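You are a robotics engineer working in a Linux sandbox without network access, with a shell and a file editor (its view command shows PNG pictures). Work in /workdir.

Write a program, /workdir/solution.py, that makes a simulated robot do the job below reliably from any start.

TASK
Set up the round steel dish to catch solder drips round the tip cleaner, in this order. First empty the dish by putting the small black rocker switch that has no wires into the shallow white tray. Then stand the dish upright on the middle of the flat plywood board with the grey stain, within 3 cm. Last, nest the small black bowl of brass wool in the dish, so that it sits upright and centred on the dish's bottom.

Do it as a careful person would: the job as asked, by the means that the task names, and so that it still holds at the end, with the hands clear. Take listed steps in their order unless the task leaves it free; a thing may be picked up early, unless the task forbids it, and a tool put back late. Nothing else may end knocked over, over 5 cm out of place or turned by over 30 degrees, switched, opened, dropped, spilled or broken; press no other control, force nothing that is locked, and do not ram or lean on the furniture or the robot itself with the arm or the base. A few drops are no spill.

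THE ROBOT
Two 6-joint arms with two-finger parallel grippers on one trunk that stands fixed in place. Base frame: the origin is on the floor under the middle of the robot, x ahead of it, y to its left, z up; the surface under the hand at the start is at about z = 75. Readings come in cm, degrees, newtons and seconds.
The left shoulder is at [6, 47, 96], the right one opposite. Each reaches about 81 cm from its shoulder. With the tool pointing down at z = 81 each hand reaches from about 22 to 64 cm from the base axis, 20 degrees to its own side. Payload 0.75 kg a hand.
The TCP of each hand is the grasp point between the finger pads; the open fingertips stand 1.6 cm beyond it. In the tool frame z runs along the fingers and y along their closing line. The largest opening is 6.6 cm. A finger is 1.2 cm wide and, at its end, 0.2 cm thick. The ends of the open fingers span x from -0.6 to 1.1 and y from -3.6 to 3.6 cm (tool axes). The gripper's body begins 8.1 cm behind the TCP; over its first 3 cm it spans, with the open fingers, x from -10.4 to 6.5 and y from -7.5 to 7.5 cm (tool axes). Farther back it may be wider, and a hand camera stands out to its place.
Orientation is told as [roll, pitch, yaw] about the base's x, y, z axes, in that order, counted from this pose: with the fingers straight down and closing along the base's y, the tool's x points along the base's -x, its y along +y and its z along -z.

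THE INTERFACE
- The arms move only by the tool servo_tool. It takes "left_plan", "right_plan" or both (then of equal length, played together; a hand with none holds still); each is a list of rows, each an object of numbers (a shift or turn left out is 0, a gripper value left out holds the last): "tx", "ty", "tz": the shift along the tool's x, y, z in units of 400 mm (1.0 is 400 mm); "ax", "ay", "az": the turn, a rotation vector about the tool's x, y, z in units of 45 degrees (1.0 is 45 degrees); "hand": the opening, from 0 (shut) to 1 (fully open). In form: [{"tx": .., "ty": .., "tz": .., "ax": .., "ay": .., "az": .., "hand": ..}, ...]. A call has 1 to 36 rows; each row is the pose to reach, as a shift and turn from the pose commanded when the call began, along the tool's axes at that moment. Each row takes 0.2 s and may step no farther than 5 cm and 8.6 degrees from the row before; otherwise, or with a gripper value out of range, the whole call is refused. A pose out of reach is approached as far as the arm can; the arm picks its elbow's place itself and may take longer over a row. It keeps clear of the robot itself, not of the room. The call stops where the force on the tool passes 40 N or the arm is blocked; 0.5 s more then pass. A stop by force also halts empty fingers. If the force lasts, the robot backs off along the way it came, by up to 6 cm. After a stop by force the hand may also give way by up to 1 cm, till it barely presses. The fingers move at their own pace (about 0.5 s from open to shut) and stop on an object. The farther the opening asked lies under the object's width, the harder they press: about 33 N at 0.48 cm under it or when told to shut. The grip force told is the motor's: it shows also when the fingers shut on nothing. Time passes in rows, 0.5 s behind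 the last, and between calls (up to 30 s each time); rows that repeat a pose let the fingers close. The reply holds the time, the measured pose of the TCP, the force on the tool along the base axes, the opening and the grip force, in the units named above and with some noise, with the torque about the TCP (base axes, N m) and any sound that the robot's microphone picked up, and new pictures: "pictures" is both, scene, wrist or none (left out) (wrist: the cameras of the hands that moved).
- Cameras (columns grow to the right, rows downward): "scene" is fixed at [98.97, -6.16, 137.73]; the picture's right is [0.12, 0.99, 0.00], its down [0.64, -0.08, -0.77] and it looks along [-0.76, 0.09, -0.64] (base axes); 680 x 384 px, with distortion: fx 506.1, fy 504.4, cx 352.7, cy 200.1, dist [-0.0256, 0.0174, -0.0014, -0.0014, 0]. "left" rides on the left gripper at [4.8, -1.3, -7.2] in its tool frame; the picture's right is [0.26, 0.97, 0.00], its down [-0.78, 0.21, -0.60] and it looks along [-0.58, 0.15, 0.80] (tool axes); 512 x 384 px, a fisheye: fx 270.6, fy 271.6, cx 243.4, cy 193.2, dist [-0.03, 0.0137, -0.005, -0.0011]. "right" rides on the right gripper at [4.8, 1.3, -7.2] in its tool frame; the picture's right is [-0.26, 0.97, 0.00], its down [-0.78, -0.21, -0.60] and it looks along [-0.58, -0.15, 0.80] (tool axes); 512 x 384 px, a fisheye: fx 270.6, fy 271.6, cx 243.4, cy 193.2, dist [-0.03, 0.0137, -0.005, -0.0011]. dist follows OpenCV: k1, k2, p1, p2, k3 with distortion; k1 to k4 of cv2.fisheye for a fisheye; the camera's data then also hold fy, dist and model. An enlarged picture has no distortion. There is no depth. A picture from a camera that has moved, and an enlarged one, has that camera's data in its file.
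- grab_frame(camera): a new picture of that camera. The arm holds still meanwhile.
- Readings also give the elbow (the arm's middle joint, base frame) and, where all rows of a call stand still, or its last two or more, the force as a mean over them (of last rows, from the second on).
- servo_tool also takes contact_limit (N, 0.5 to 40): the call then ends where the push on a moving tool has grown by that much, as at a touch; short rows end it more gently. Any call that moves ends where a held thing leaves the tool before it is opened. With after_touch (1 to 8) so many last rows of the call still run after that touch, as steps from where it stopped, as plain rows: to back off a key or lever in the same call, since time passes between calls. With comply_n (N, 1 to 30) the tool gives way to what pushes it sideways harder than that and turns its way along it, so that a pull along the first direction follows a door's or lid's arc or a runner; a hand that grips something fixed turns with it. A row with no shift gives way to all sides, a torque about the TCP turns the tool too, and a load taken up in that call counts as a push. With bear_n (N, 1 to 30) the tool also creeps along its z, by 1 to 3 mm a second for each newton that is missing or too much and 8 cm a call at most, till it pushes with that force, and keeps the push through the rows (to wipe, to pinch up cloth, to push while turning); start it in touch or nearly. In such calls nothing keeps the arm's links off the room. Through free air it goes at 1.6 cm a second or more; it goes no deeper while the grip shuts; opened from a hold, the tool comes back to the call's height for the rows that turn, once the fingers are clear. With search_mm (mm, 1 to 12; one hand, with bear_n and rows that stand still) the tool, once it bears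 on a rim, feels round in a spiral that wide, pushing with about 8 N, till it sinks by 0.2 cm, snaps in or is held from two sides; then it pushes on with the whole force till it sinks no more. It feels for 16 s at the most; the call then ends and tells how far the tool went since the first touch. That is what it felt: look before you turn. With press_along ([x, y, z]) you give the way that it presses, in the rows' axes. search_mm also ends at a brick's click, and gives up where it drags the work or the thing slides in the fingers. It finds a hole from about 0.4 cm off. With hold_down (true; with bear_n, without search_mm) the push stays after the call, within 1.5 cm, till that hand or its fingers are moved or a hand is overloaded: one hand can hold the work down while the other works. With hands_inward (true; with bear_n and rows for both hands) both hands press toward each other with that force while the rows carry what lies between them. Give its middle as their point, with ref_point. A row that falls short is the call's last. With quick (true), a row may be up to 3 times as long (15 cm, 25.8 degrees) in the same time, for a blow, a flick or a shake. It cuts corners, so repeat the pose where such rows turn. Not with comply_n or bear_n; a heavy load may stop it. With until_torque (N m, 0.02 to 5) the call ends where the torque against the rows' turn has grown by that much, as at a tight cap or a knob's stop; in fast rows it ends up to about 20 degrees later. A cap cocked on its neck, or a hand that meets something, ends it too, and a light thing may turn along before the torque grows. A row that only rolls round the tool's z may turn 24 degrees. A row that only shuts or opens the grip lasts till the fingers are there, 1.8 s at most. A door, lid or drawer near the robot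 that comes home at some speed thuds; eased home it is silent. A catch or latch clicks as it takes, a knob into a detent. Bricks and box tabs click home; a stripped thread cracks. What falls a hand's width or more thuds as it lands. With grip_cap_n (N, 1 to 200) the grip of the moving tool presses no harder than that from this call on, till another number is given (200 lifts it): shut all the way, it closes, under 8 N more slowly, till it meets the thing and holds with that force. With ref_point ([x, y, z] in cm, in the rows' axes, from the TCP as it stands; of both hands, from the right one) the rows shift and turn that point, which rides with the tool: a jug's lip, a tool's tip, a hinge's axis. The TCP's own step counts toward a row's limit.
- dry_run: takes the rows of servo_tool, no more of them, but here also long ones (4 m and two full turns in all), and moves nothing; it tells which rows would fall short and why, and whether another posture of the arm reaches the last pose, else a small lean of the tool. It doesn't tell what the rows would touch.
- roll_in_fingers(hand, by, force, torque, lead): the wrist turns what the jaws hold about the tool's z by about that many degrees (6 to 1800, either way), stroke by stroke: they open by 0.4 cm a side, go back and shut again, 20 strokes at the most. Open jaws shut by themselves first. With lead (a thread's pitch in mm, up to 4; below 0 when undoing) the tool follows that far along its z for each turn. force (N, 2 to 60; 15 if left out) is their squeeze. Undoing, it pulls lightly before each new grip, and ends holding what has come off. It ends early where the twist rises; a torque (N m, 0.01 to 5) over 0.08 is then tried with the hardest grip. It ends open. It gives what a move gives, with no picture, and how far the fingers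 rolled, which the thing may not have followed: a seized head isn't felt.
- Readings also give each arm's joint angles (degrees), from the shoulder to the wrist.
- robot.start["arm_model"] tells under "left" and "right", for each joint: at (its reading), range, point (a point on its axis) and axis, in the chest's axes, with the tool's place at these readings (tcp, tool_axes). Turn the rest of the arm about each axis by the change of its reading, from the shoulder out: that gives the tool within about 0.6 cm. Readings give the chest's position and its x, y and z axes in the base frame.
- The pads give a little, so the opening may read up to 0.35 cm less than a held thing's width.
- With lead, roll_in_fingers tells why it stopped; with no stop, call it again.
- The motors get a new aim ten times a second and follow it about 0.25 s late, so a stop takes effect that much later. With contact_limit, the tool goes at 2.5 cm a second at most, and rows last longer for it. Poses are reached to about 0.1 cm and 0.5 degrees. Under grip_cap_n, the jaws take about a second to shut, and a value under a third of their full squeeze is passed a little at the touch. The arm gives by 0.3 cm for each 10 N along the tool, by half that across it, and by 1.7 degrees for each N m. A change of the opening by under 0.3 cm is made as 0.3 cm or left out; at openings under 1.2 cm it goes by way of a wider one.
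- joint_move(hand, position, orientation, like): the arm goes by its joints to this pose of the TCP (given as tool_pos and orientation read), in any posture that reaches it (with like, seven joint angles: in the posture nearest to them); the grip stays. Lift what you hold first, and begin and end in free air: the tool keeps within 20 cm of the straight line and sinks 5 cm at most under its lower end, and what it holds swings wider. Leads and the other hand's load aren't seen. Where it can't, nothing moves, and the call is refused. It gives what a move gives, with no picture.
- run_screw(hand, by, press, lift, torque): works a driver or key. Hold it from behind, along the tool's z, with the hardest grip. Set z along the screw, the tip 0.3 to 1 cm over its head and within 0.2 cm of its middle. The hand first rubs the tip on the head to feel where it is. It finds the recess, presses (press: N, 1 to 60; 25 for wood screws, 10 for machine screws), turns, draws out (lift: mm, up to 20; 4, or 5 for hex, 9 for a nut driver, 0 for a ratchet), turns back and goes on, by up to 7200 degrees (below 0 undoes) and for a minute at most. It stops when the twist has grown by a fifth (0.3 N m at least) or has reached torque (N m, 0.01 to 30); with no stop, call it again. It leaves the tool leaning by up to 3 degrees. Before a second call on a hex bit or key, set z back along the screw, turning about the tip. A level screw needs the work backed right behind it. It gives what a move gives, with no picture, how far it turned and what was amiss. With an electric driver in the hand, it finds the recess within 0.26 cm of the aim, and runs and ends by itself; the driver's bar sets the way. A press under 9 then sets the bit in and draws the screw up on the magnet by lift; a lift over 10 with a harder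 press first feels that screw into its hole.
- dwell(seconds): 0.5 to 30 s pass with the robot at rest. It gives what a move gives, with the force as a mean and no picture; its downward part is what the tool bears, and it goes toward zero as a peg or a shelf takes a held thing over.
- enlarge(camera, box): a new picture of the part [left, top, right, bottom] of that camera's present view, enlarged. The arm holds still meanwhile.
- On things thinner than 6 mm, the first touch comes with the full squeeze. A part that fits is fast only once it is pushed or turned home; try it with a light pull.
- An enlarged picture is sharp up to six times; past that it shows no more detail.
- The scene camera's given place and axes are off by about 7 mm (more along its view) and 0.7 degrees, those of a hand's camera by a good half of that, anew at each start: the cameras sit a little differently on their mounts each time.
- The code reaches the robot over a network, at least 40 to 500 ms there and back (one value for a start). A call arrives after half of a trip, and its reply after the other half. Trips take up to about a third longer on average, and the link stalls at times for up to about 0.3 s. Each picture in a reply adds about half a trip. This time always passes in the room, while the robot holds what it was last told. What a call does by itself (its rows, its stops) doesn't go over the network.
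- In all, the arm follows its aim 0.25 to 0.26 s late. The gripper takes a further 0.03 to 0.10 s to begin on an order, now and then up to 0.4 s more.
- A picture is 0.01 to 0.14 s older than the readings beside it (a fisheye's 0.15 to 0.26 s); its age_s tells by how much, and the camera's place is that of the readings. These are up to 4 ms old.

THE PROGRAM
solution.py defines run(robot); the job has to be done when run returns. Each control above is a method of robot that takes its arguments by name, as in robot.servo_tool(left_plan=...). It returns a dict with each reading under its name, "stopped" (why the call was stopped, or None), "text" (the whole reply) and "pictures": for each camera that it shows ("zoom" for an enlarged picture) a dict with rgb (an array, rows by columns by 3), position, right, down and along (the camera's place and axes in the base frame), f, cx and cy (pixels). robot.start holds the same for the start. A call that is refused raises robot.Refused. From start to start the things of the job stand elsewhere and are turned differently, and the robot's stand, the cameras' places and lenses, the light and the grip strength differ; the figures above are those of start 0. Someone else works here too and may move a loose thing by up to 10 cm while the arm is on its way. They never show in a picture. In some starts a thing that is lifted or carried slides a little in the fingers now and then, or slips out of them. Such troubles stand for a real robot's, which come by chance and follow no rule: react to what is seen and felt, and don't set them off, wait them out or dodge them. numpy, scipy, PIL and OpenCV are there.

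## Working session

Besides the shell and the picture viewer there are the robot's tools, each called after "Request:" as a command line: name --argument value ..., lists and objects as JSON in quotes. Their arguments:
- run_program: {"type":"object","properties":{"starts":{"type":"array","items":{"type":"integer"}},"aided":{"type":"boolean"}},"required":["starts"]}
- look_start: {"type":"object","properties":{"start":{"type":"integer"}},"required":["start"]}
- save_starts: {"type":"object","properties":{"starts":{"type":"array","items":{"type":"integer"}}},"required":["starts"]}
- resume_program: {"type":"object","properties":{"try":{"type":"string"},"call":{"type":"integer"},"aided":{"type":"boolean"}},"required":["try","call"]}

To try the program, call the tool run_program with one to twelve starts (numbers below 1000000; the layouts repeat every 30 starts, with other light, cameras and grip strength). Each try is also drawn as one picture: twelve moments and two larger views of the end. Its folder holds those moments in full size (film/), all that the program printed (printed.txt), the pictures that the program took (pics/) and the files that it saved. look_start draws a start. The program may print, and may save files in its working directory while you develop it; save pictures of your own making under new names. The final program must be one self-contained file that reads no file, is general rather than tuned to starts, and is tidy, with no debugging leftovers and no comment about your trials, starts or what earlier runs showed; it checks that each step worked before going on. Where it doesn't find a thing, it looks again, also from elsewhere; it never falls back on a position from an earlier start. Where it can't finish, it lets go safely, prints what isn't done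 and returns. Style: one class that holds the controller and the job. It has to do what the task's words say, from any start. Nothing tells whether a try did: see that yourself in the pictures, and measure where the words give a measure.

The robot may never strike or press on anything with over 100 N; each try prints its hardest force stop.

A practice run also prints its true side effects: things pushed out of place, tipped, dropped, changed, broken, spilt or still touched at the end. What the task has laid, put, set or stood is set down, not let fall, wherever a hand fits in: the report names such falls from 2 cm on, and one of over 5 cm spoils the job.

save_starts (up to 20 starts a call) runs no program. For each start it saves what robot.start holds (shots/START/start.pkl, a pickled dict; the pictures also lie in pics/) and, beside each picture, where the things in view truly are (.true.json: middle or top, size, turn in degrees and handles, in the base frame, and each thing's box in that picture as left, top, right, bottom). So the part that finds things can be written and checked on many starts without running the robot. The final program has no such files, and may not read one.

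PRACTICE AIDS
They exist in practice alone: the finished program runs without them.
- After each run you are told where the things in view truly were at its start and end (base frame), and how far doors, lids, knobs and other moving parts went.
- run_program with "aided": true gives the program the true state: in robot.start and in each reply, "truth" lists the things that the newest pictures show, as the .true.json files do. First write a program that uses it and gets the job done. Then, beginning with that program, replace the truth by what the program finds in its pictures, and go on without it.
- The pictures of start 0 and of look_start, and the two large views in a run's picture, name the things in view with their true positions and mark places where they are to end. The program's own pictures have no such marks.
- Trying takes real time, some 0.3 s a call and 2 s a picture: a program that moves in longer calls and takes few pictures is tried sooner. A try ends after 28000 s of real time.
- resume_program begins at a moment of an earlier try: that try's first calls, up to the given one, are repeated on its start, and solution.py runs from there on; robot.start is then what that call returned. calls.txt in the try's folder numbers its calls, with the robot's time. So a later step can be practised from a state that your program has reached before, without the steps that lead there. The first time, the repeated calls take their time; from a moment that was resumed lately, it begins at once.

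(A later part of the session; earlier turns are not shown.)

Request:
run_program --starts '[20,21,22,23,24,25,26,27,28,29]'

```text
start 20: the program ran to its end; ended at 213 s after 123 calls; force stops 0; side effects: none; picture: runs/039_start20/film.png
truly, at the start (base frame, cm): spare rocker switch middle [53.0, 10.0, 76.5], turned -90.0 degrees; sleeve tray top [32.1, 27.9, 75.4], turned -176.0 degrees; steel dish middle [53.0, 10.0, 77.0], turned -90.0 degrees; plywood offcut middle [32.5, 0.6, 75.9], turned 96.0 degrees; brass wool tip cleaner middle [55.4, -8.8, 76.4], turned -48.0 degrees; sleeve tray middle [32.1, 27.9, 75.8], turned -176.0 degrees; spare switch rocker middle [53.0, 10.0, 77.6], turned to -8.0 degrees (shut -8.0, open 8.0); wooden stick middle [31.0, 41.0, 75.2], turned -76.0 degrees; tape measure middle [66.0, 13.0, 78.3], turned -80.0 degrees; sponge middle [66.0, -9.0, 76.6]; wax tin middle [66.0, 2.0, 76.0], turned -90.0 degrees; soldering iron rest middle [55.0, 48.0, 77.7], turned -86.0 degrees; pliers handle middle [36.8, 54.0, 75.5], turned to 41.0 degrees (shut 0.0, open 44.0); light bar middle [65.5, 39.5, 75.5], turned -90.0 degrees
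truly, at the end (base frame, cm): spare rocker switch middle [32.0, 28.4, 76.5], turned -118.0 degrees; sleeve tray top [32.1, 27.9, 75.4], turned -176.0 degrees; steel dish middle [32.5, 0.3, 78.8], turned -144.0 degrees; plywood offcut middle [32.5, 0.6, 75.9], turned 96.0 degrees; brass wool tip cleaner middle [32.7, 0.6, 78.6], turned -21.0 degrees; spare switch rocker middle [32.0, 28.4, 77.6], turned to -8.0 degrees (shut -8.0, open 8.0); sleeve tray middle [32.1, 27.9, 75.8], turned -176.0 degrees; wooden stick middle [31.0, 41.0, 75.2], turned -76.0 degrees; pliers handle middle [36.8, 54.0, 75.5], turned to 41.0 degrees (shut 0.0, open 44.0); hinged desk lid middle [45.0, -48.0, 72.9], turned to -0.0 degrees (shut 0.0, open 80.0); flat-nose pliers middle [37.4, 60.1, 75.6], turned -90.0 degrees; soldering iron rest middle [55.0, 48.0, 77.7], turned -86.0 degrees; wired switch rocker middle [24.2, 67.1, 76.5], turned to -8.0 degrees (shut -8.0, open 8.0)
truly, parts that move: spare switch rocker turns from -8 (shut) to 8 (open) degrees: -8 at the start, -8 to -8 on the way, -8 at the end; pliers handle turns from 0 (shut) to 44 (open) degrees: 41 at the start, 41 to 41 on the way, 41 at the end; wired switch rocker turns from -8 (shut) to 8 (open) degrees: -8 at the start, -8 to -8 on the way, -8 at the end; hinged desk lid turns from 0 (shut) to 80 (open) degrees: -0 at the start, -0 to -0 on the way, -0 at the end; lid stay tube turns from -5 (shut) to 60 (open) degrees: -0.1 at the start, -0.1 to -0.1 on the way, -0.1 at the end
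switch to tray: done
dish to board: done
bowl to dish: done

start 21: the program ran to its end; ended at 255 s after 138 calls; force stops 0; side effects: none; picture: runs/039_start21/film.png
truly, at the start (base frame, cm): spare rocker switch middle [53.0, 0.0, 76.5], turned -90.0 degrees; sleeve tray top [31.9, 11.8, 75.4], turned 31.0 degrees; steel dish middle [53.0, 0.0, 77.0], turned -90.0 degrees; plywood offcut middle [33.7, -12.8, 75.9], turned -54.0 degrees; brass wool tip cleaner middle [51.2, -18.8, 76.4], turned 100.0 degrees; sleeve tray middle [31.9, 11.8, 75.8], turned 31.0 degrees; wooden stick middle [31.0, 31.0, 75.2], turned -76.0 degrees; spare switch rocker middle [53.0, 0.0, 77.6], turned to -8.0 degrees (shut -8.0, open 8.0); sponge middle [66.0, -19.0, 76.6]; wax tin middle [66.0, -8.0, 76.0], turned -90.0 degrees
truly, at the end (base frame, cm): spare rocker switch middle [31.6, 11.5, 76.5], turned -78.0 degrees; sleeve tray top [31.9, 11.8, 75.4], turned 31.0 degrees; steel dish middle [34.0, -12.9, 78.8], turned -59.0 degrees; plywood offcut middle [33.7, -12.8, 75.9], turned -54.0 degrees; brass wool tip cleaner middle [34.1, -12.8, 78.6], turned 102.0 degrees; wooden stick middle [31.0, 31.0, 75.2], turned -76.0 degrees; spare switch rocker middle [31.6, 11.5, 77.6], turned to -8.0 degrees (shut -8.0, open 8.0); pliers handle middle [36.8, 44.0, 75.5], turned to 41.0 degrees (shut 0.0, open 44.0); sleeve tray middle [31.9, 11.8, 75.8], turned 31.0 degrees; flat-nose pliers middle [37.4, 50.1, 75.6], turned -90.0 degrees; soldering iron rest middle [55.0, 38.0, 77.7], turned -86.0 degrees
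truly, parts that move: spare switch rocker turns from -8 (shut) to 8 (open) degrees: -8 at the start, -8 to -8 on the way, -8 at the end; pliers handle turns from 0 (shut) to 44 (open) degrees: 41 at the start, 41 to 41 on the way, 41 at the end; wired switch rocker turns from -8 (shut) to 8 (open) degrees: -8 at the start, -8 to -8 on the way, -8 at the end; hinged desk lid turns from 0 (shut) to 80 (open) degrees: -0 at the start, -0 to -0 on the way, -0 at the end; lid stay tube turns from -5 (shut) to 60 (open) degrees: -0.1 at the start, -0.1 to -0.1 on the way, -0.1 at the end
switch to tray: done
dish to board: done
bowl to dish: done

start 22: the program ran to its end; ended at 257 s after 155 calls; force stops 0; side effects: none; picture: runs/039_start22/film.png
truly, at the start (base frame, cm): spare rocker switch middle [58.0, 5.0, 76.5], turned -90.0 degrees; sleeve tray top [45.6, 17.9, 75.4], turned 79.0 degrees; steel dish middle [58.0, 5.0, 77.0], turned -90.0 degrees; plywood offcut middle [40.0, -7.2, 75.9], turned 180.0 degrees; brass wool tip cleaner middle [56.3, -12.8, 76.4], turned 71.0 degrees; sleeve tray middle [45.6, 17.9, 75.8], turned 79.0 degrees; wooden stick middle [36.0, 36.0, 75.2], turned -76.0 degrees; spare switch rocker middle [58.0, 5.0, 77.6], turned to -8.0 degrees (shut -8.0, open 8.0)
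truly, at the end (base frame, cm): spare rocker switch middle [45.3, 18.3, 76.5], turned -114.0 degrees; sleeve tray top [45.6, 17.9, 75.4], turned 79.0 degrees; steel dish middle [39.8, -7.8, 78.8], turned -102.0 degrees; plywood offcut middle [40.0, -7.2, 75.9], turned 180.0 degrees; brass wool tip cleaner middle [39.9, -7.7, 78.6], turned 87.0 degrees; wooden stick middle [36.0, 36.0, 75.2], turned -76.0 degrees; spare switch rocker middle [45.3, 18.3, 77.6], turned to -8.0 degrees (shut -8.0, open 8.0); sleeve tray middle [45.6, 17.9, 75.8], turned 79.0 degrees; pliers handle middle [41.8, 49.0, 75.5], turned to 41.0 degrees (shut 0.0, open 44.0); flat-nose pliers middle [42.4, 55.1, 75.6], turned -90.0 degrees; hinged desk lid middle [50.0, -53.0, 72.9], turned to -0.0 degrees (shut 0.0, open 80.0)
truly, parts that move: spare switch rocker turns from -8 (shut) to 8 (open) degrees: -8 at the start, -8 to -8 on the way, -8 at the end; pliers handle turns from 0 (shut) to 44 (open) degrees: 41 at the start, 41 to 41 on the way, 41 at the end; wired switch rocker turns from -8 (shut) to 8 (open) degrees: -8 at the start, -8 to -8 on the way, -8 at the end; hinged desk lid turns from 0 (shut) to 80 (open) degrees: -0 at the start, -0 to -0 on the way, -0 at the end
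switch to tray: done
dish to board: done
bowl to dish: done

start 23: the program ran to its end; ended at 238 s after 136 calls; force stops 0; side effects: none; picture: runs/039_start23/film.png
truly, at the start (base frame, cm): spare rocker switch middle [53.0, 10.0, 76.5], turned -90.0 degrees; sleeve tray top [29.0, 18.2, 75.4], turned 90.0 degrees; steel dish middle [53.0, 10.0, 77.0], turned -90.0 degrees; plywood offcut middle [33.7, -3.6, 75.9], turned -110.0 degrees; brass wool tip cleaner middle [54.3, -4.4, 76.4], turned -113.0 degrees; sleeve tray middle [29.0, 18.2, 75.8], turned 90.0 degrees; spare switch rocker middle [53.0, 10.0, 77.6], turned to -8.0 degrees (shut -8.0, open 8.0); sponge middle [66.0, -9.0, 76.6]; wooden stick middle [31.0, 41.0, 75.2], turned -76.0 degrees; wax tin middle [66.0, 2.0, 76.0], turned -90.0 degrees
truly, at the end (base frame, cm): spare rocker switch middle [28.7, 18.4, 76.5], turned -102.0 degrees; sleeve tray top [29.0, 18.2, 75.4], turned 90.0 degrees; steel dish middle [33.7, -3.8, 78.8], turned -128.0 degrees; plywood offcut middle [33.7, -3.6, 75.9], turned -110.0 degrees; brass wool tip cleaner middle [33.9, -3.3, 78.6], turned -96.0 degrees; spare switch rocker middle [28.7, 18.4, 77.6], turned to -8.0 degrees (shut -8.0, open 8.0); wooden stick middle [31.0, 41.0, 75.2], turned -76.0 degrees; sleeve tray middle [29.0, 18.2, 75.8], turned 90.0 degrees; pliers handle middle [36.8, 54.0, 75.5], turned to 41.0 degrees (shut 0.0, open 44.0); hinged desk lid middle [45.0, -48.0, 72.9], turned to -0.0 degrees (shut 0.0, open 80.0); flat-nose pliers middle [37.4, 60.1, 75.6], turned -90.0 degrees; soldering iron rest middle [55.0, 48.0, 77.7], turned -86.0 degrees
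truly, parts that move: spare switch rocker turns from -8 (shut) to 8 (open) degrees: -8 at the start, -8 to -8 on the way, -8 at the end; pliers handle turns from 0 (shut) to 44 (open) degrees: 41 at the start, 41 to 41 on the way, 41 at the end; hinged desk lid turns from 0 (shut) to 80 (open) degrees: -0 at the start, -0 to -0 on the way, -0 at the end; lid stay tube turns from -5 (shut) to 60 (open) degrees: -0.1 at the start, -0.1 to -0.1 on the way, -0.1 at the end; wired switch rocker turns from -8 (shut) to 8 (open) degrees: -8 at the start, -8 to -8 on the way, -8 at the end
switch to tray: done
dish to board: done
bowl to dish: done

start 24: the program ran to its end; ended at 249 s after 131 calls; force stops 0; side effects: none; picture: runs/039_start24/film.png
truly, at the start (base frame, cm): spare rocker switch middle [53.0, 10.0, 76.5], turned -90.0 degrees; sleeve tray top [35.2, 22.3, 75.4], turned -83.0 degrees; steel dish middle [53.0, 10.0, 77.0], turned -90.0 degrees; plywood offcut middle [38.0, -1.0, 75.9], turned -90.0 degrees; brass wool tip cleaner middle [55.7, -7.9, 76.4], turned -162.0 degrees; sleeve tray middle [35.2, 22.3, 75.8], turned -83.0 degrees; wooden stick middle [31.0, 41.0, 75.2], turned -76.0 degrees; spare switch rocker middle [53.0, 10.0, 77.6], turned to -8.0 degrees (shut -8.0, open 8.0); soldering iron rest middle [55.0, 47.9, 77.7], turned -86.0 degrees; pliers handle middle [36.8, 54.0, 75.5], turned to 41.0 degrees (shut 0.0, open 44.0); light bar middle [65.5, 39.5, 75.5], turned -90.0 degrees; tape measure middle [66.0, 13.0, 78.3], turned -80.0 degrees; sponge middle [66.0, -9.0, 76.6]; flat-nose pliers middle [37.4, 60.1, 75.6], turned -90.0 degrees; wax tin middle [66.0, 2.0, 76.0], turned -90.0 degrees
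truly, at the end (base frame, cm): spare rocker switch middle [35.1, 22.3, 76.5], turned -92.0 degrees; sleeve tray top [35.2, 22.3, 75.4], turned -83.0 degrees; steel dish middle [38.0, -1.1, 78.8], turned -120.0 degrees; plywood offcut middle [38.0, -1.0, 75.9], turned -90.0 degrees; brass wool tip cleaner middle [38.0, -0.9, 78.6], turned -146.0 degrees; spare switch rocker middle [35.1, 22.3, 77.6], turned to -8.0 degrees (shut -8.0, open 8.0); wooden stick middle [31.0, 41.0, 75.2], turned -76.0 degrees; sleeve tray middle [35.2, 22.3, 75.8], turned -83.0 degrees; pliers handle middle [36.8, 54.0, 75.5], turned to 41.0 degrees (shut 0.0, open 44.0); hinged desk lid middle [45.0, -48.0, 72.9], turned to -0.0 degrees (shut 0.0, open 80.0); flat-nose pliers middle [37.4, 60.1, 75.6], turned -90.0 degrees; soldering iron rest middle [55.0, 47.9, 77.7], turned -86.0 degrees
truly, parts that move: spare switch rocker turns from -8 (shut) to 8 (open) degrees: -8 at the start, -8 to -8 on the way, -8 at the end; pliers handle turns from 0 (shut) to 44 (open) degrees: 41 at the start, 41 to 41 on the way, 41 at the end; wired switch rocker turns from -8 (shut) to 8 (open) degrees: -8 at the start, -8 to -8 on the way, -8 at the end; hinged desk lid turns from 0 (shut) to 80 (open) degrees: -0 at the start, -0 to -0 on the way, -0 at the end; lid stay tube turns from -5 (shut) to 60 (open) degrees: -0.1 at the start, -0.1 to -0.1 on the way, -0.1 at the end
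switch to tray: done
dish to board: done
bowl to dish: done

start 25: the program ran to its end; ended at 350 s after 193 calls; force stops 0; side effects: none; picture: runs/039_start25/film.png
truly, at the start (base frame, cm): spare rocker switch middle [53.0, 0.0, 76.5], turned -90.0 degrees; sleeve tray top [36.6, 14.4, 75.4], turned 31.0 degrees; steel dish middle [53.0, 0.0, 77.0], turned -90.0 degrees; plywood offcut middle [34.2, -10.7, 75.9], turned -107.0 degrees; brass wool tip cleaner middle [54.7, -14.4, 76.4], turned -2.0 degrees; sleeve tray middle [36.6, 14.4, 75.8], turned 31.0 degrees; spare switch rocker middle [53.0, 0.0, 77.6], turned to -8.0 degrees (shut -8.0, open 8.0); wooden stick middle [31.0, 31.0, 75.2], turned -76.0 degrees; tape measure middle [66.0, 3.0, 78.3], turned -80.0 degrees; pliers handle middle [36.8, 44.0, 75.5], turned to 41.0 degrees (shut 0.0, open 44.0); soldering iron rest middle [55.0, 37.9, 77.7], turned -86.0 degrees; wax tin middle [66.0, -8.0, 76.0], turned -90.0 degrees; light bar middle [65.5, 29.5, 75.5], turned -90.0 degrees
truly, at the end (base frame, cm): spare rocker switch middle [36.2, 14.6, 76.5], turned -84.0 degrees; sleeve tray top [36.6, 14.4, 75.4], turned 31.0 degrees; steel dish middle [38.3, -12.2, 78.8], turned -93.0 degrees; plywood offcut middle [38.3, -12.2, 75.9], turned -109.0 degrees; brass wool tip cleaner middle [38.4, -12.2, 78.6], turned 14.0 degrees; wooden stick middle [31.0, 31.0, 75.2], turned -76.0 degrees; spare switch rocker middle [36.2, 14.6, 77.6], turned to -8.0 degrees (shut -8.0, open 8.0); pliers handle middle [36.8, 44.0, 75.5], turned to 41.0 degrees (shut 0.0, open 44.0); sleeve tray middle [36.6, 14.4, 75.8], turned 31.0 degrees; flat-nose pliers middle [37.4,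 50.1, 75.6], turned -90.0 degrees; wired rocker switch middle [24.8, 57.8, 75.9], turned -36.0 degrees; soldering iron rest middle [55.0, 37.9, 77.7], turned -86.0 degrees; hinged desk lid middle [45.0, -58.0, 72.9], turned to -0.0 degrees (shut 0.0, open 80.0)
truly, parts that move: spare switch rocker turns from -8 (shut) to 8 (open) degrees: -8 at the start, -8 to -8 on the way, -8 at the end; pliers handle turns from 0 (shut) to 44 (open) degrees: 41 at the start, 41 to 41 on the way, 41 at the end; wired switch rocker turns from -8 (shut) to 8 (open) degrees: -8 at the start, -8 to -8 on the way, -8 at the end; hinged desk lid turns from 0 (shut) to 80 (open) degrees: -0 at the start, -0 to -0 on the way, -0 at the end; lid stay tube turns from -5 (shut) to 60 (open) degrees: -0.1 at the start, -0.1 to -0.1 on the way, -0.1 at the end
switch to tray: done
dish to board: done
bowl to dish: done

start 26: the program ran to its end; ended at 214 s after 130 calls; force stops 0; side effects: none; picture: runs/039_start26/film.png
truly, at the start (base frame, cm): spare rocker switch middle [48.0, 5.0, 76.5], turned -90.0 degrees; sleeve tray top [31.7, 16.6, 75.4], turned -108.0 degrees; steel dish middle [48.0, 5.0, 77.0], turned -90.0 degrees; plywood offcut middle [30.1, -10.8, 75.9], turned 109.0 degrees; brass wool tip cleaner middle [46.8, -17.1, 76.4], turned 91.0 degrees; sleeve tray middle [31.7, 16.6, 75.8], turned -108.0 degrees; spare switch rocker middle [48.0, 5.0, 77.6], turned to -8.0 degrees (shut -8.0, open 8.0); sponge middle [61.0, -14.0, 76.6]; wax tin middle [61.0, -3.0, 76.0], turned -90.0 degrees; wooden stick middle [26.0, 36.0, 75.2], turned -76.0 degrees; tape measure middle [61.0, 8.0, 78.3], turned -80.0 degrees; hinged desk lid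 middle [40.0, -53.0, 72.9], turned to -0.0 degrees (shut 0.0, open 80.0); soldering iron rest middle [50.0, 42.9, 77.7], turned -86.0 degrees
truly, at the end (base frame, cm): spare rocker switch middle [31.3, 17.0, 76.5], turned -91.0 degrees; sleeve tray top [31.7, 16.6, 75.4], turned -108.0 degrees; steel dish middle [29.6, -10.7, 78.8], turned -124.0 degrees; plywood offcut middle [30.1, -10.8, 75.9], turned 109.0 degrees; brass wool tip cleaner middle [29.8, -10.6, 78.6], turned 113.0 degrees; wooden stick middle [26.0, 36.0, 75.2], turned -76.0 degrees; spare switch rocker middle [31.3, 17.0, 77.6], turned to -8.0 degrees (shut -8.0, open 8.0); sleeve tray middle [31.7, 16.6, 75.8], turned -108.0 degrees; pliers handle middle [31.8, 49.0, 75.5], turned to 41.0 degrees (shut 0.0, open 44.0); flat-nose pliers middle [32.4, 55.1, 75.6], turned -90.0 degrees; hinged desk lid middle [40.0, -53.0, 72.9], turned to -0.0 degrees (shut 0.0, open 80.0); light bar middle [60.5, 34.5, 75.5], turned -90.0 degrees
truly, parts that move: spare switch rocker turns from -8 (shut) to 8 (open) degrees: -8 at the start, -8 to -8 on the way, -8 at the end; hinged desk lid turns from 0 (shut) to 80 (open) degrees: -0 at the start, -0 to -0 on the way, -0 at the end; pliers handle turns from 0 (shut) to 44 (open) degrees: 41 at the start, 41 to 41 on the way, 41 at the end; wired switch rocker turns from -8 (shut) to 8 (open) degrees: -8 at the start, -8 to -8 on the way, -8 at the end
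switch to tray: done
dish to board: done
bowl to dish: done

start 27: the program ran to its end; ended at 217 s after 132 calls; force stops 0; side effects: none; picture: runs/039_start27/film.png
truly, at the start (base frame, cm): spare rocker switch middle [58.0, 10.0, 76.5], turned -90.0 degrees; sleeve tray top [44.9, 24.2, 75.4], turned 165.0 degrees; steel dish middle [58.0, 10.0, 77.0], turned -90.0 degrees; plywood offcut middle [39.8, -6.0, 75.9], turned -1.0 degrees; brass wool tip cleaner middle [56.2, -8.8, 76.4], turned 14.0 degrees; sleeve tray middle [44.9, 24.2, 75.8], turned 165.0 degrees; wooden stick middle [36.0, 41.0, 75.2], turned -76.0 degrees; spare switch rocker middle [58.0, 10.0, 77.6], turned to -8.0 degrees (shut -8.0, open 8.0); pliers handle middle [41.8, 54.0, 75.5], turned to 41.0 degrees (shut 0.0, open 44.0); soldering iron rest middle [60.0, 48.0, 77.7], turned -86.0 degrees; tape measure middle [71.0, 13.0, 78.3], turned -80.0 degrees; light bar middle [70.5, 39.5, 75.5], turned -90.0 degrees; flat-nose pliers middle [42.4, 60.1, 75.6], turned -90.0 degrees
truly, at the end (base frame, cm): spare rocker switch middle [45.0, 24.1, 76.5], turned -102.0 degrees; sleeve tray top [44.9, 24.2, 75.4], turned 165.0 degrees; steel dish middle [39.7, -5.8, 78.8], turned -130.0 degrees; plywood offcut middle [39.8, -6.0, 75.9], turned -1.0 degrees; brass wool tip cleaner middle [39.7, -5.6, 78.6], turned 25.0 degrees; wooden stick middle [36.0, 41.0, 75.2], turned -76.0 degrees; spare switch rocker middle [45.1, 24.0, 77.6], turned to -8.0 degrees (shut -8.0, open 8.0); sleeve tray middle [44.9, 24.2, 75.8], turned 165.0 degrees; pliers handle middle [41.8, 54.0, 75.5], turned to 41.0 degrees (shut 0.0, open 44.0); hinged desk lid middle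 [50.0, -48.0, 72.9], turned to -0.0 degrees (shut 0.0, open 80.0); flat-nose pliers middle [42.4, 60.1, 75.6], turned -90.0 degrees
truly, parts that move: spare switch rocker turns from -8 (shut) to 8 (open) degrees: -8 at the start, -8 to -8 on the way, -8 at the end; pliers handle turns from 0 (shut) to 44 (open) degrees: 41 at the start, 41 to 41 on the way, 41 at the end; hinged desk lid turns from 0 (shut) to 80 (open) degrees: -0 at the start, -0 to -0 on the way, -0 at the end; wired switch rocker turns from -8 (shut) to 8 (open) degrees: -8 at the start, -8 to -8 on the way, -8 at the end
switch to tray: done
dish to board: done
bowl to dish: done

start 28: the program ran to its end; ended at 268 s after 168 calls; force stops 0; side effects: none; picture: runs/039_start28/film.png
truly, at the start (base frame, cm): spare rocker switch middle [58.0, 5.0, 76.5], turned -90.0 degrees; sleeve tray top [42.8, 15.7, 75.4], turned -25.0 degrees; steel dish middle [58.0, 5.0, 77.0], turned -90.0 degrees; plywood offcut middle [38.1, -7.1, 75.9], turned 64.0 degrees; brass wool tip cleaner middle [57.3, -15.4, 76.4], turned -37.0 degrees; sleeve tray middle [42.8, 15.7, 75.8], turned -25.0 degrees; wooden stick middle [36.0, 36.0, 75.2], turned -76.0 degrees; spare switch rocker middle [58.0, 5.0, 77.6], turned to -8.0 degrees (shut -8.0, open 8.0)
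truly, at the end (base frame, cm): spare rocker switch middle [40.7, 15.3, 76.4], turned 150.0 degrees; sleeve tray top [41.8, 17.1, 75.4], turned -26.0 degrees; steel dish middle [41.3, -4.5, 78.8], turned -88.0 degrees; plywood offcut middle [41.2, -4.2, 75.9], turned 65.0 degrees; brass wool tip cleaner middle [41.4, -4.3, 78.6], turned -36.0 degrees; wooden stick middle [36.0, 36.0, 75.2], turned -76.0 degrees; spare switch rocker middle [40.1, 14.4, 76.6], turned to -8.0 degrees (shut -8.0, open 8.0); sleeve tray middle [41.8, 17.1, 75.8], turned -26.0 degrees; pliers handle middle [41.8, 49.0, 75.5], turned to 41.0 degrees (shut 0.0, open 44.0); flat-nose pliers middle [42.4, 55.1, 75.6], turned -90.0 degrees; wired switch rocker middle [29.2, 62.1, 76.5], turned to -8.0 degrees (shut -8.0, open 8.0); wired rocker switch middle [29.8, 62.8, 75.9], turned -36.0 degrees; hinged desk lid middle [50.0, -53.0, 72.9], turned to -0.0 degrees (shut 0.0, open 80.0); soldering iron rest middle [60.0, 42.9, 77.7], turned -86.0 degrees
truly, parts that move: spare switch rocker turns from -8 (shut) to 8 (open) degrees: -8 at the start, -8 to -8 on the way, -8 at the end; pliers handle turns from 0 (shut) to 44 (open) degrees: 41 at the start, 41 to 41 on the way, 41 at the end; wired switch rocker turns from -8 (shut) to 8 (open) degrees: -8 at the start, -8 to -8 on the way, -8 at the end; hinged desk lid turns from 0 (shut) to 80 (open) degrees: -0 at the start, -0 to -0 on the way, -0 at the end
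switch to tray: done
dish to board: done
bowl to dish: done

start 29: the program ran to its end; ended at 227 s after 141 calls; force stops 0; side effects: none; picture: runs/039_start29/film.png
truly, at the start (base frame, cm): spare rocker switch middle [53.0, 0.0, 76.5], turned -90.0 degrees; sleeve tray top [29.7, 15.0, 75.4], turned 7.0 degrees; steel dish middle [53.0, 0.0, 77.0], turned -90.0 degrees; plywood offcut middle [36.6, -11.5, 75.9], turned 100.0 degrees; brass wool tip cleaner middle [53.5, -11.5, 76.4], turned -62.0 degrees; sleeve tray middle [29.7, 15.0, 75.8], turned 7.0 degrees; wooden stick middle [31.0, 31.0, 75.2], turned -76.0 degrees; spare switch rocker middle [53.0, 0.0, 77.6], turned to -8.0 degrees (shut -8.0, open 8.0)
truly, at the end (base frame, cm): spare rocker switch middle [29.4, 14.7, 76.5], turned -7.0 degrees; sleeve tray top [29.6, 15.1, 75.4], turned 7.0 degrees; steel dish middle [36.2, -11.1, 78.8], turned -96.0 degrees; plywood offcut middle [36.6, -11.5, 75.9], turned 100.0 degrees; brass wool tip cleaner middle [36.3, -10.9, 78.6], turned -54.0 degrees; wooden stick middle [31.0, 31.0, 75.2], turned -76.0 degrees; spare switch rocker middle [29.4, 14.7, 77.6], turned to -8.0 degrees (shut -8.0, open 8.0); sleeve tray middle [29.6, 15.1, 75.8], turned 7.0 degrees; pliers handle middle [36.8, 44.0, 75.5], turned to 41.0 degrees (shut 0.0, open 44.0); flat-nose pliers middle [37.4, 50.1, 75.6], turned -90.0 degrees; wired rocker switch middle [24.8, 57.8, 75.9], turned -36.0 degrees; soldering iron rest middle [55.0, 37.9, 77.7], turned -86.0 degrees
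truly, parts that move: spare switch rocker turns from -8 (shut) to 8 (open) degrees: -8 at the start, -8 to -8 on the way, -8 at the end; pliers handle turns from 0 (shut) to 44 (open) degrees: 41 at the start, 41 to 41 on the way, 41 at the end; wired switch rocker turns from -8 (shut) to 8 (open) degrees: -8 at the start, -8 to -8 on the way, -8 at the end; lid stay tube turns from -5 (shut) to 60 (open) degrees: -0.1 at the start, -0.1 to -0.1 on the way, -0.1 at the end
switch to tray: done
dish to board: done
bowl to dish: done
```

```bash
cd /workdir; md5sum solution.py; wc -l solution.py; ls runs | tail -12; for k in 20 21 22 23 24 25 26 27 28 29; do echo "== $k"; cat runs/039_start$k/printed.txt; wc -l < runs/039_start$k/calls.txt; grep -i -n "stop\|left the\|thud\|sound" runs/039_start$k/calls.txt | cut -c1-220 | head -20; done
```

```text
237df5a318a5e3a7bc1c391d022a2ec3  solution.py
1200 solution.py
038_start98
038_start99
039_start20
039_start21
039_start22
039_start23
039_start24
039_start25
039_start26
039_start27
039_start28
039_start29
== 20
switch to tray: done
dish to board: done
bowl to dish: done
123
== 21
switch to tray: done
dish to board: done
bowl to dish: done
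138
== 22
switch to tray: done
dish to board: done
bowl to dish: done
155
== 23
switch to tray: done
dish to board: done
bowl to dish: done
136
== 24
switch to tray: done
dish to board: done
bowl to dish: done
131
== 25
switch to tray: done
dish to board: done
bowl to dish: done
193
== 26
switch to tray: done
dish to board: done
bowl to dish: done
130
== 27
switch to tray: done
dish to board: done
bowl to dish: done
132
== 28
switch to tray: done
dish to board: done
bowl to dish: done
168
== 29
switch to tray: done
dish to board: done
bowl to dish: done
141
```

```bash
cd /workdir; ls runs/039_start28 runs/039_start28/film; ls runs/039_start28/pics | head -100; head -c 3000 runs/039_start28/calls.txt
```

```text
runs/039_start28:
calls.txt
film
film.png
pics
printed.txt
solution.py

runs/039_start28/film:
00_0s.png
01_22s.png
02_43s.png
03_57s.png
04_76s.png
05_97s.png
06_115s.png
07_139s.png
08_168s.png
09_190s.png
10_232s.png
11_268s.png
000_left.json
000_left.png
000_right.json
000_right.png
000_scene.json
000_scene.png
006_zoom.json
006_zoom.png
008_left.json
008_left.png
011_left.json
011_left.png
013_left.json
013_left.png
016_left.json
016_left.png
018_left.json
018_left.png
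022_right.json
022_right.png
025_right.json
025_right.png
028_right.json
028_right.png
030_right.json
030_right.png
033_right.json
033_right.png
036_zoom.json
036_zoom.png
037_zoom.json
037_zoom.png
040_left.json
040_left.png
045_left.json
045_left.png
048_left.json
048_left.png
051_left.json
051_left.png
055_left.json
055_left.png
056_zoom.json
056_zoom.png
061_left.json
061_left.png
075_left.json
075_left.png
076_zoom.json
076_zoom.png
077_zoom.json
077_zoom.png
081_left.json
081_left.png
086_left.json
086_left.png
090_left.json
090_left.png
093_left.json
093_left.png
096_left.json
096_left.png
097_zoom.json
097_zoom.png
101_left.json
101_left.png
102_zoom.json
102_zoom.png
118_left.json
118_left.png
119_zoom.json
119_zoom.png
120_zoom.json
120_zoom.png
124_right.json
124_right.png
128_right.json
128_right.png
135_right.json
135_right.png
137_right.json
137_right.png
140_right.json
140_right.png
141_zoom.json
141_zoom.png
146_zoom.json
146_zoom.png
148_right.json
148_right.png
152_left.json
152_left.png
154_zoom.json
154_zoom.png
157_right.json
157_right.png
162_right.json
162_right.png
171_right.json
171_right.png
1 1.0 s servo_tool
2 3.9 s servo_tool
3 4.9 s servo_tool
4 7.7 s servo_tool
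5 7.8 s enlarge
6 11.9 s servo_tool
7 11.9 s grab_frame
8 15.1 s servo_tool
9 15.1 s grab_frame
10 18.9 s servo_tool
11 19.0 s grab_frame
12 21.9 s servo_tool
13 21.9 s grab_frame
14 25.3 s servo_tool
15 25.4 s grab_frame
16 31.1 s servo_tool
17 33.9 s servo_tool
18 34.0 s grab_frame
19 38.0 s servo_tool
20 38.1 s grab_frame
21 43.4 s servo_tool
22 43.5 s grab_frame
23 46.6 s servo_tool
24 46.6 s grab_frame
25 49.8 s servo_tool
26 49.9 s grab_frame
27 56.8 s servo_tool
28 56.9 s enlarge
29 57.1 s enlarge
30 63.0 s servo_tool
31 63.1 s grab_frame
32 64.4 s servo_tool
33 68.8 s servo_tool
34 69.8 s servo_tool
35 69.9 s grab_frame
36 72.0 s servo_tool
37 73.0 s servo_tool
38 73.1 s grab_frame
39 75.8 s servo_tool
40 75.9 s grab_frame
41 77.8 s servo_tool
42 81.0 s servo_tool
43 81.0 s grab_frame
44 81.2 s enlarge
45 82.6 s servo_tool
46 90.4 s servo_tool
47 93.6 s servo_tool
48 93.7 s grab_frame
49 94.8 s servo_tool
50 97.2 s servo_tool
51 98.2 s servo_tool
52 99.7 s servo_tool
53 101.2 s servo_tool
54 102.1 s servo_tool
55 103.1 s servo_tool
56 104.3 s servo_tool
57 108.7 s servo_tool
58 109.9 s servo_tool
59 110.0 s grab_frame
60 110.4 s enlarge
61 110.6 s enlarge
62 112.5 s servo_tool
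63 115.1 s servo_tool
64 115.2 s grab_frame
65 116.4 s servo_tool
66 120.6 s servo_tool
67 121.6 s servo_tool
68 121.7 s grab_frame
69 124.1 s servo_tool
70 125.1 s servo_tool
71 126.0 s servo_tool
72 126.1 s grab_frame
73 128.6 s servo_tool
74 128.7 s grab_frame
75 130.0 s servo_tool
76 131.8 s servo_tool
77 131.8 s grab_frame
78 132.0 s enlarge
79 133.8 s servo_tool
80 139.4 s servo_tool
81 139.4 s grab_frame
82 139.7 s enlarge
83 140.8 s servo_tool
84 141.8 s servo_tool
85 142.8 s servo_tool
86 143.8 s servo_tool
87 144.8 s servo_tool
88 145.7 s servo_tool
89 147.1 s servo_tool
90 148.1 s servo_tool
91 149.1 s servo_tool
92 150.1 s servo_tool
93 151.3 s servo_tool
94 154.7 s servo_tool
95 155.9 s servo_tool
96 156.0 s grab_frame
97 156.2 s enlarge
98 156.3 s enlarge
99 162.4 s servo_tool
100 167.6 s servo_tool
101 167.7 s grab_frame
102 168.7 s servo_tool
103 172.7 s servo_tool
104 173.7 s servo_tool
105 173.8 s grab_frame
106 175.9 s servo_tool
107 176.9 s servo_tool
108 177.9 s servo_tool
109 178.8 s servo_tool
110 179.8 s servo_tool
111 179.9 s grab_frame
112 182.2 s servo_tool
113 182.3 s grab_frame
114 183.5 s servo_tool
115 185.5 s servo_tool
116 185.6 s grab_frame
117 185.8 s enlarge
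118 190.0 s servo_tool
119 191.8 s servo_tool
120 192.8 s servo_tool
121 192.9 s enlarge
122 194.8 s servo_tool
123 194.9 s grab_frame
124 199.1 s servo_tool
125 204.3 s servo_tool
126 204.4 s grab_frame
127 209.7 s servo_tool
128 209.8 s enlarge
129 220.1 s servo_tool
130 220.2 s grab_frame
131 221.3 s servo_tool
132 225.7 s servo_tool
133 226.7 s servo_tool
134 227.7 s servo_tool
135 227.7 s grab_frame
136 230.0 s servo_tool
137 231.0 s servo_tool
138 232.0 s servo_tool
139 233.0 s servo_tool
140 234
```

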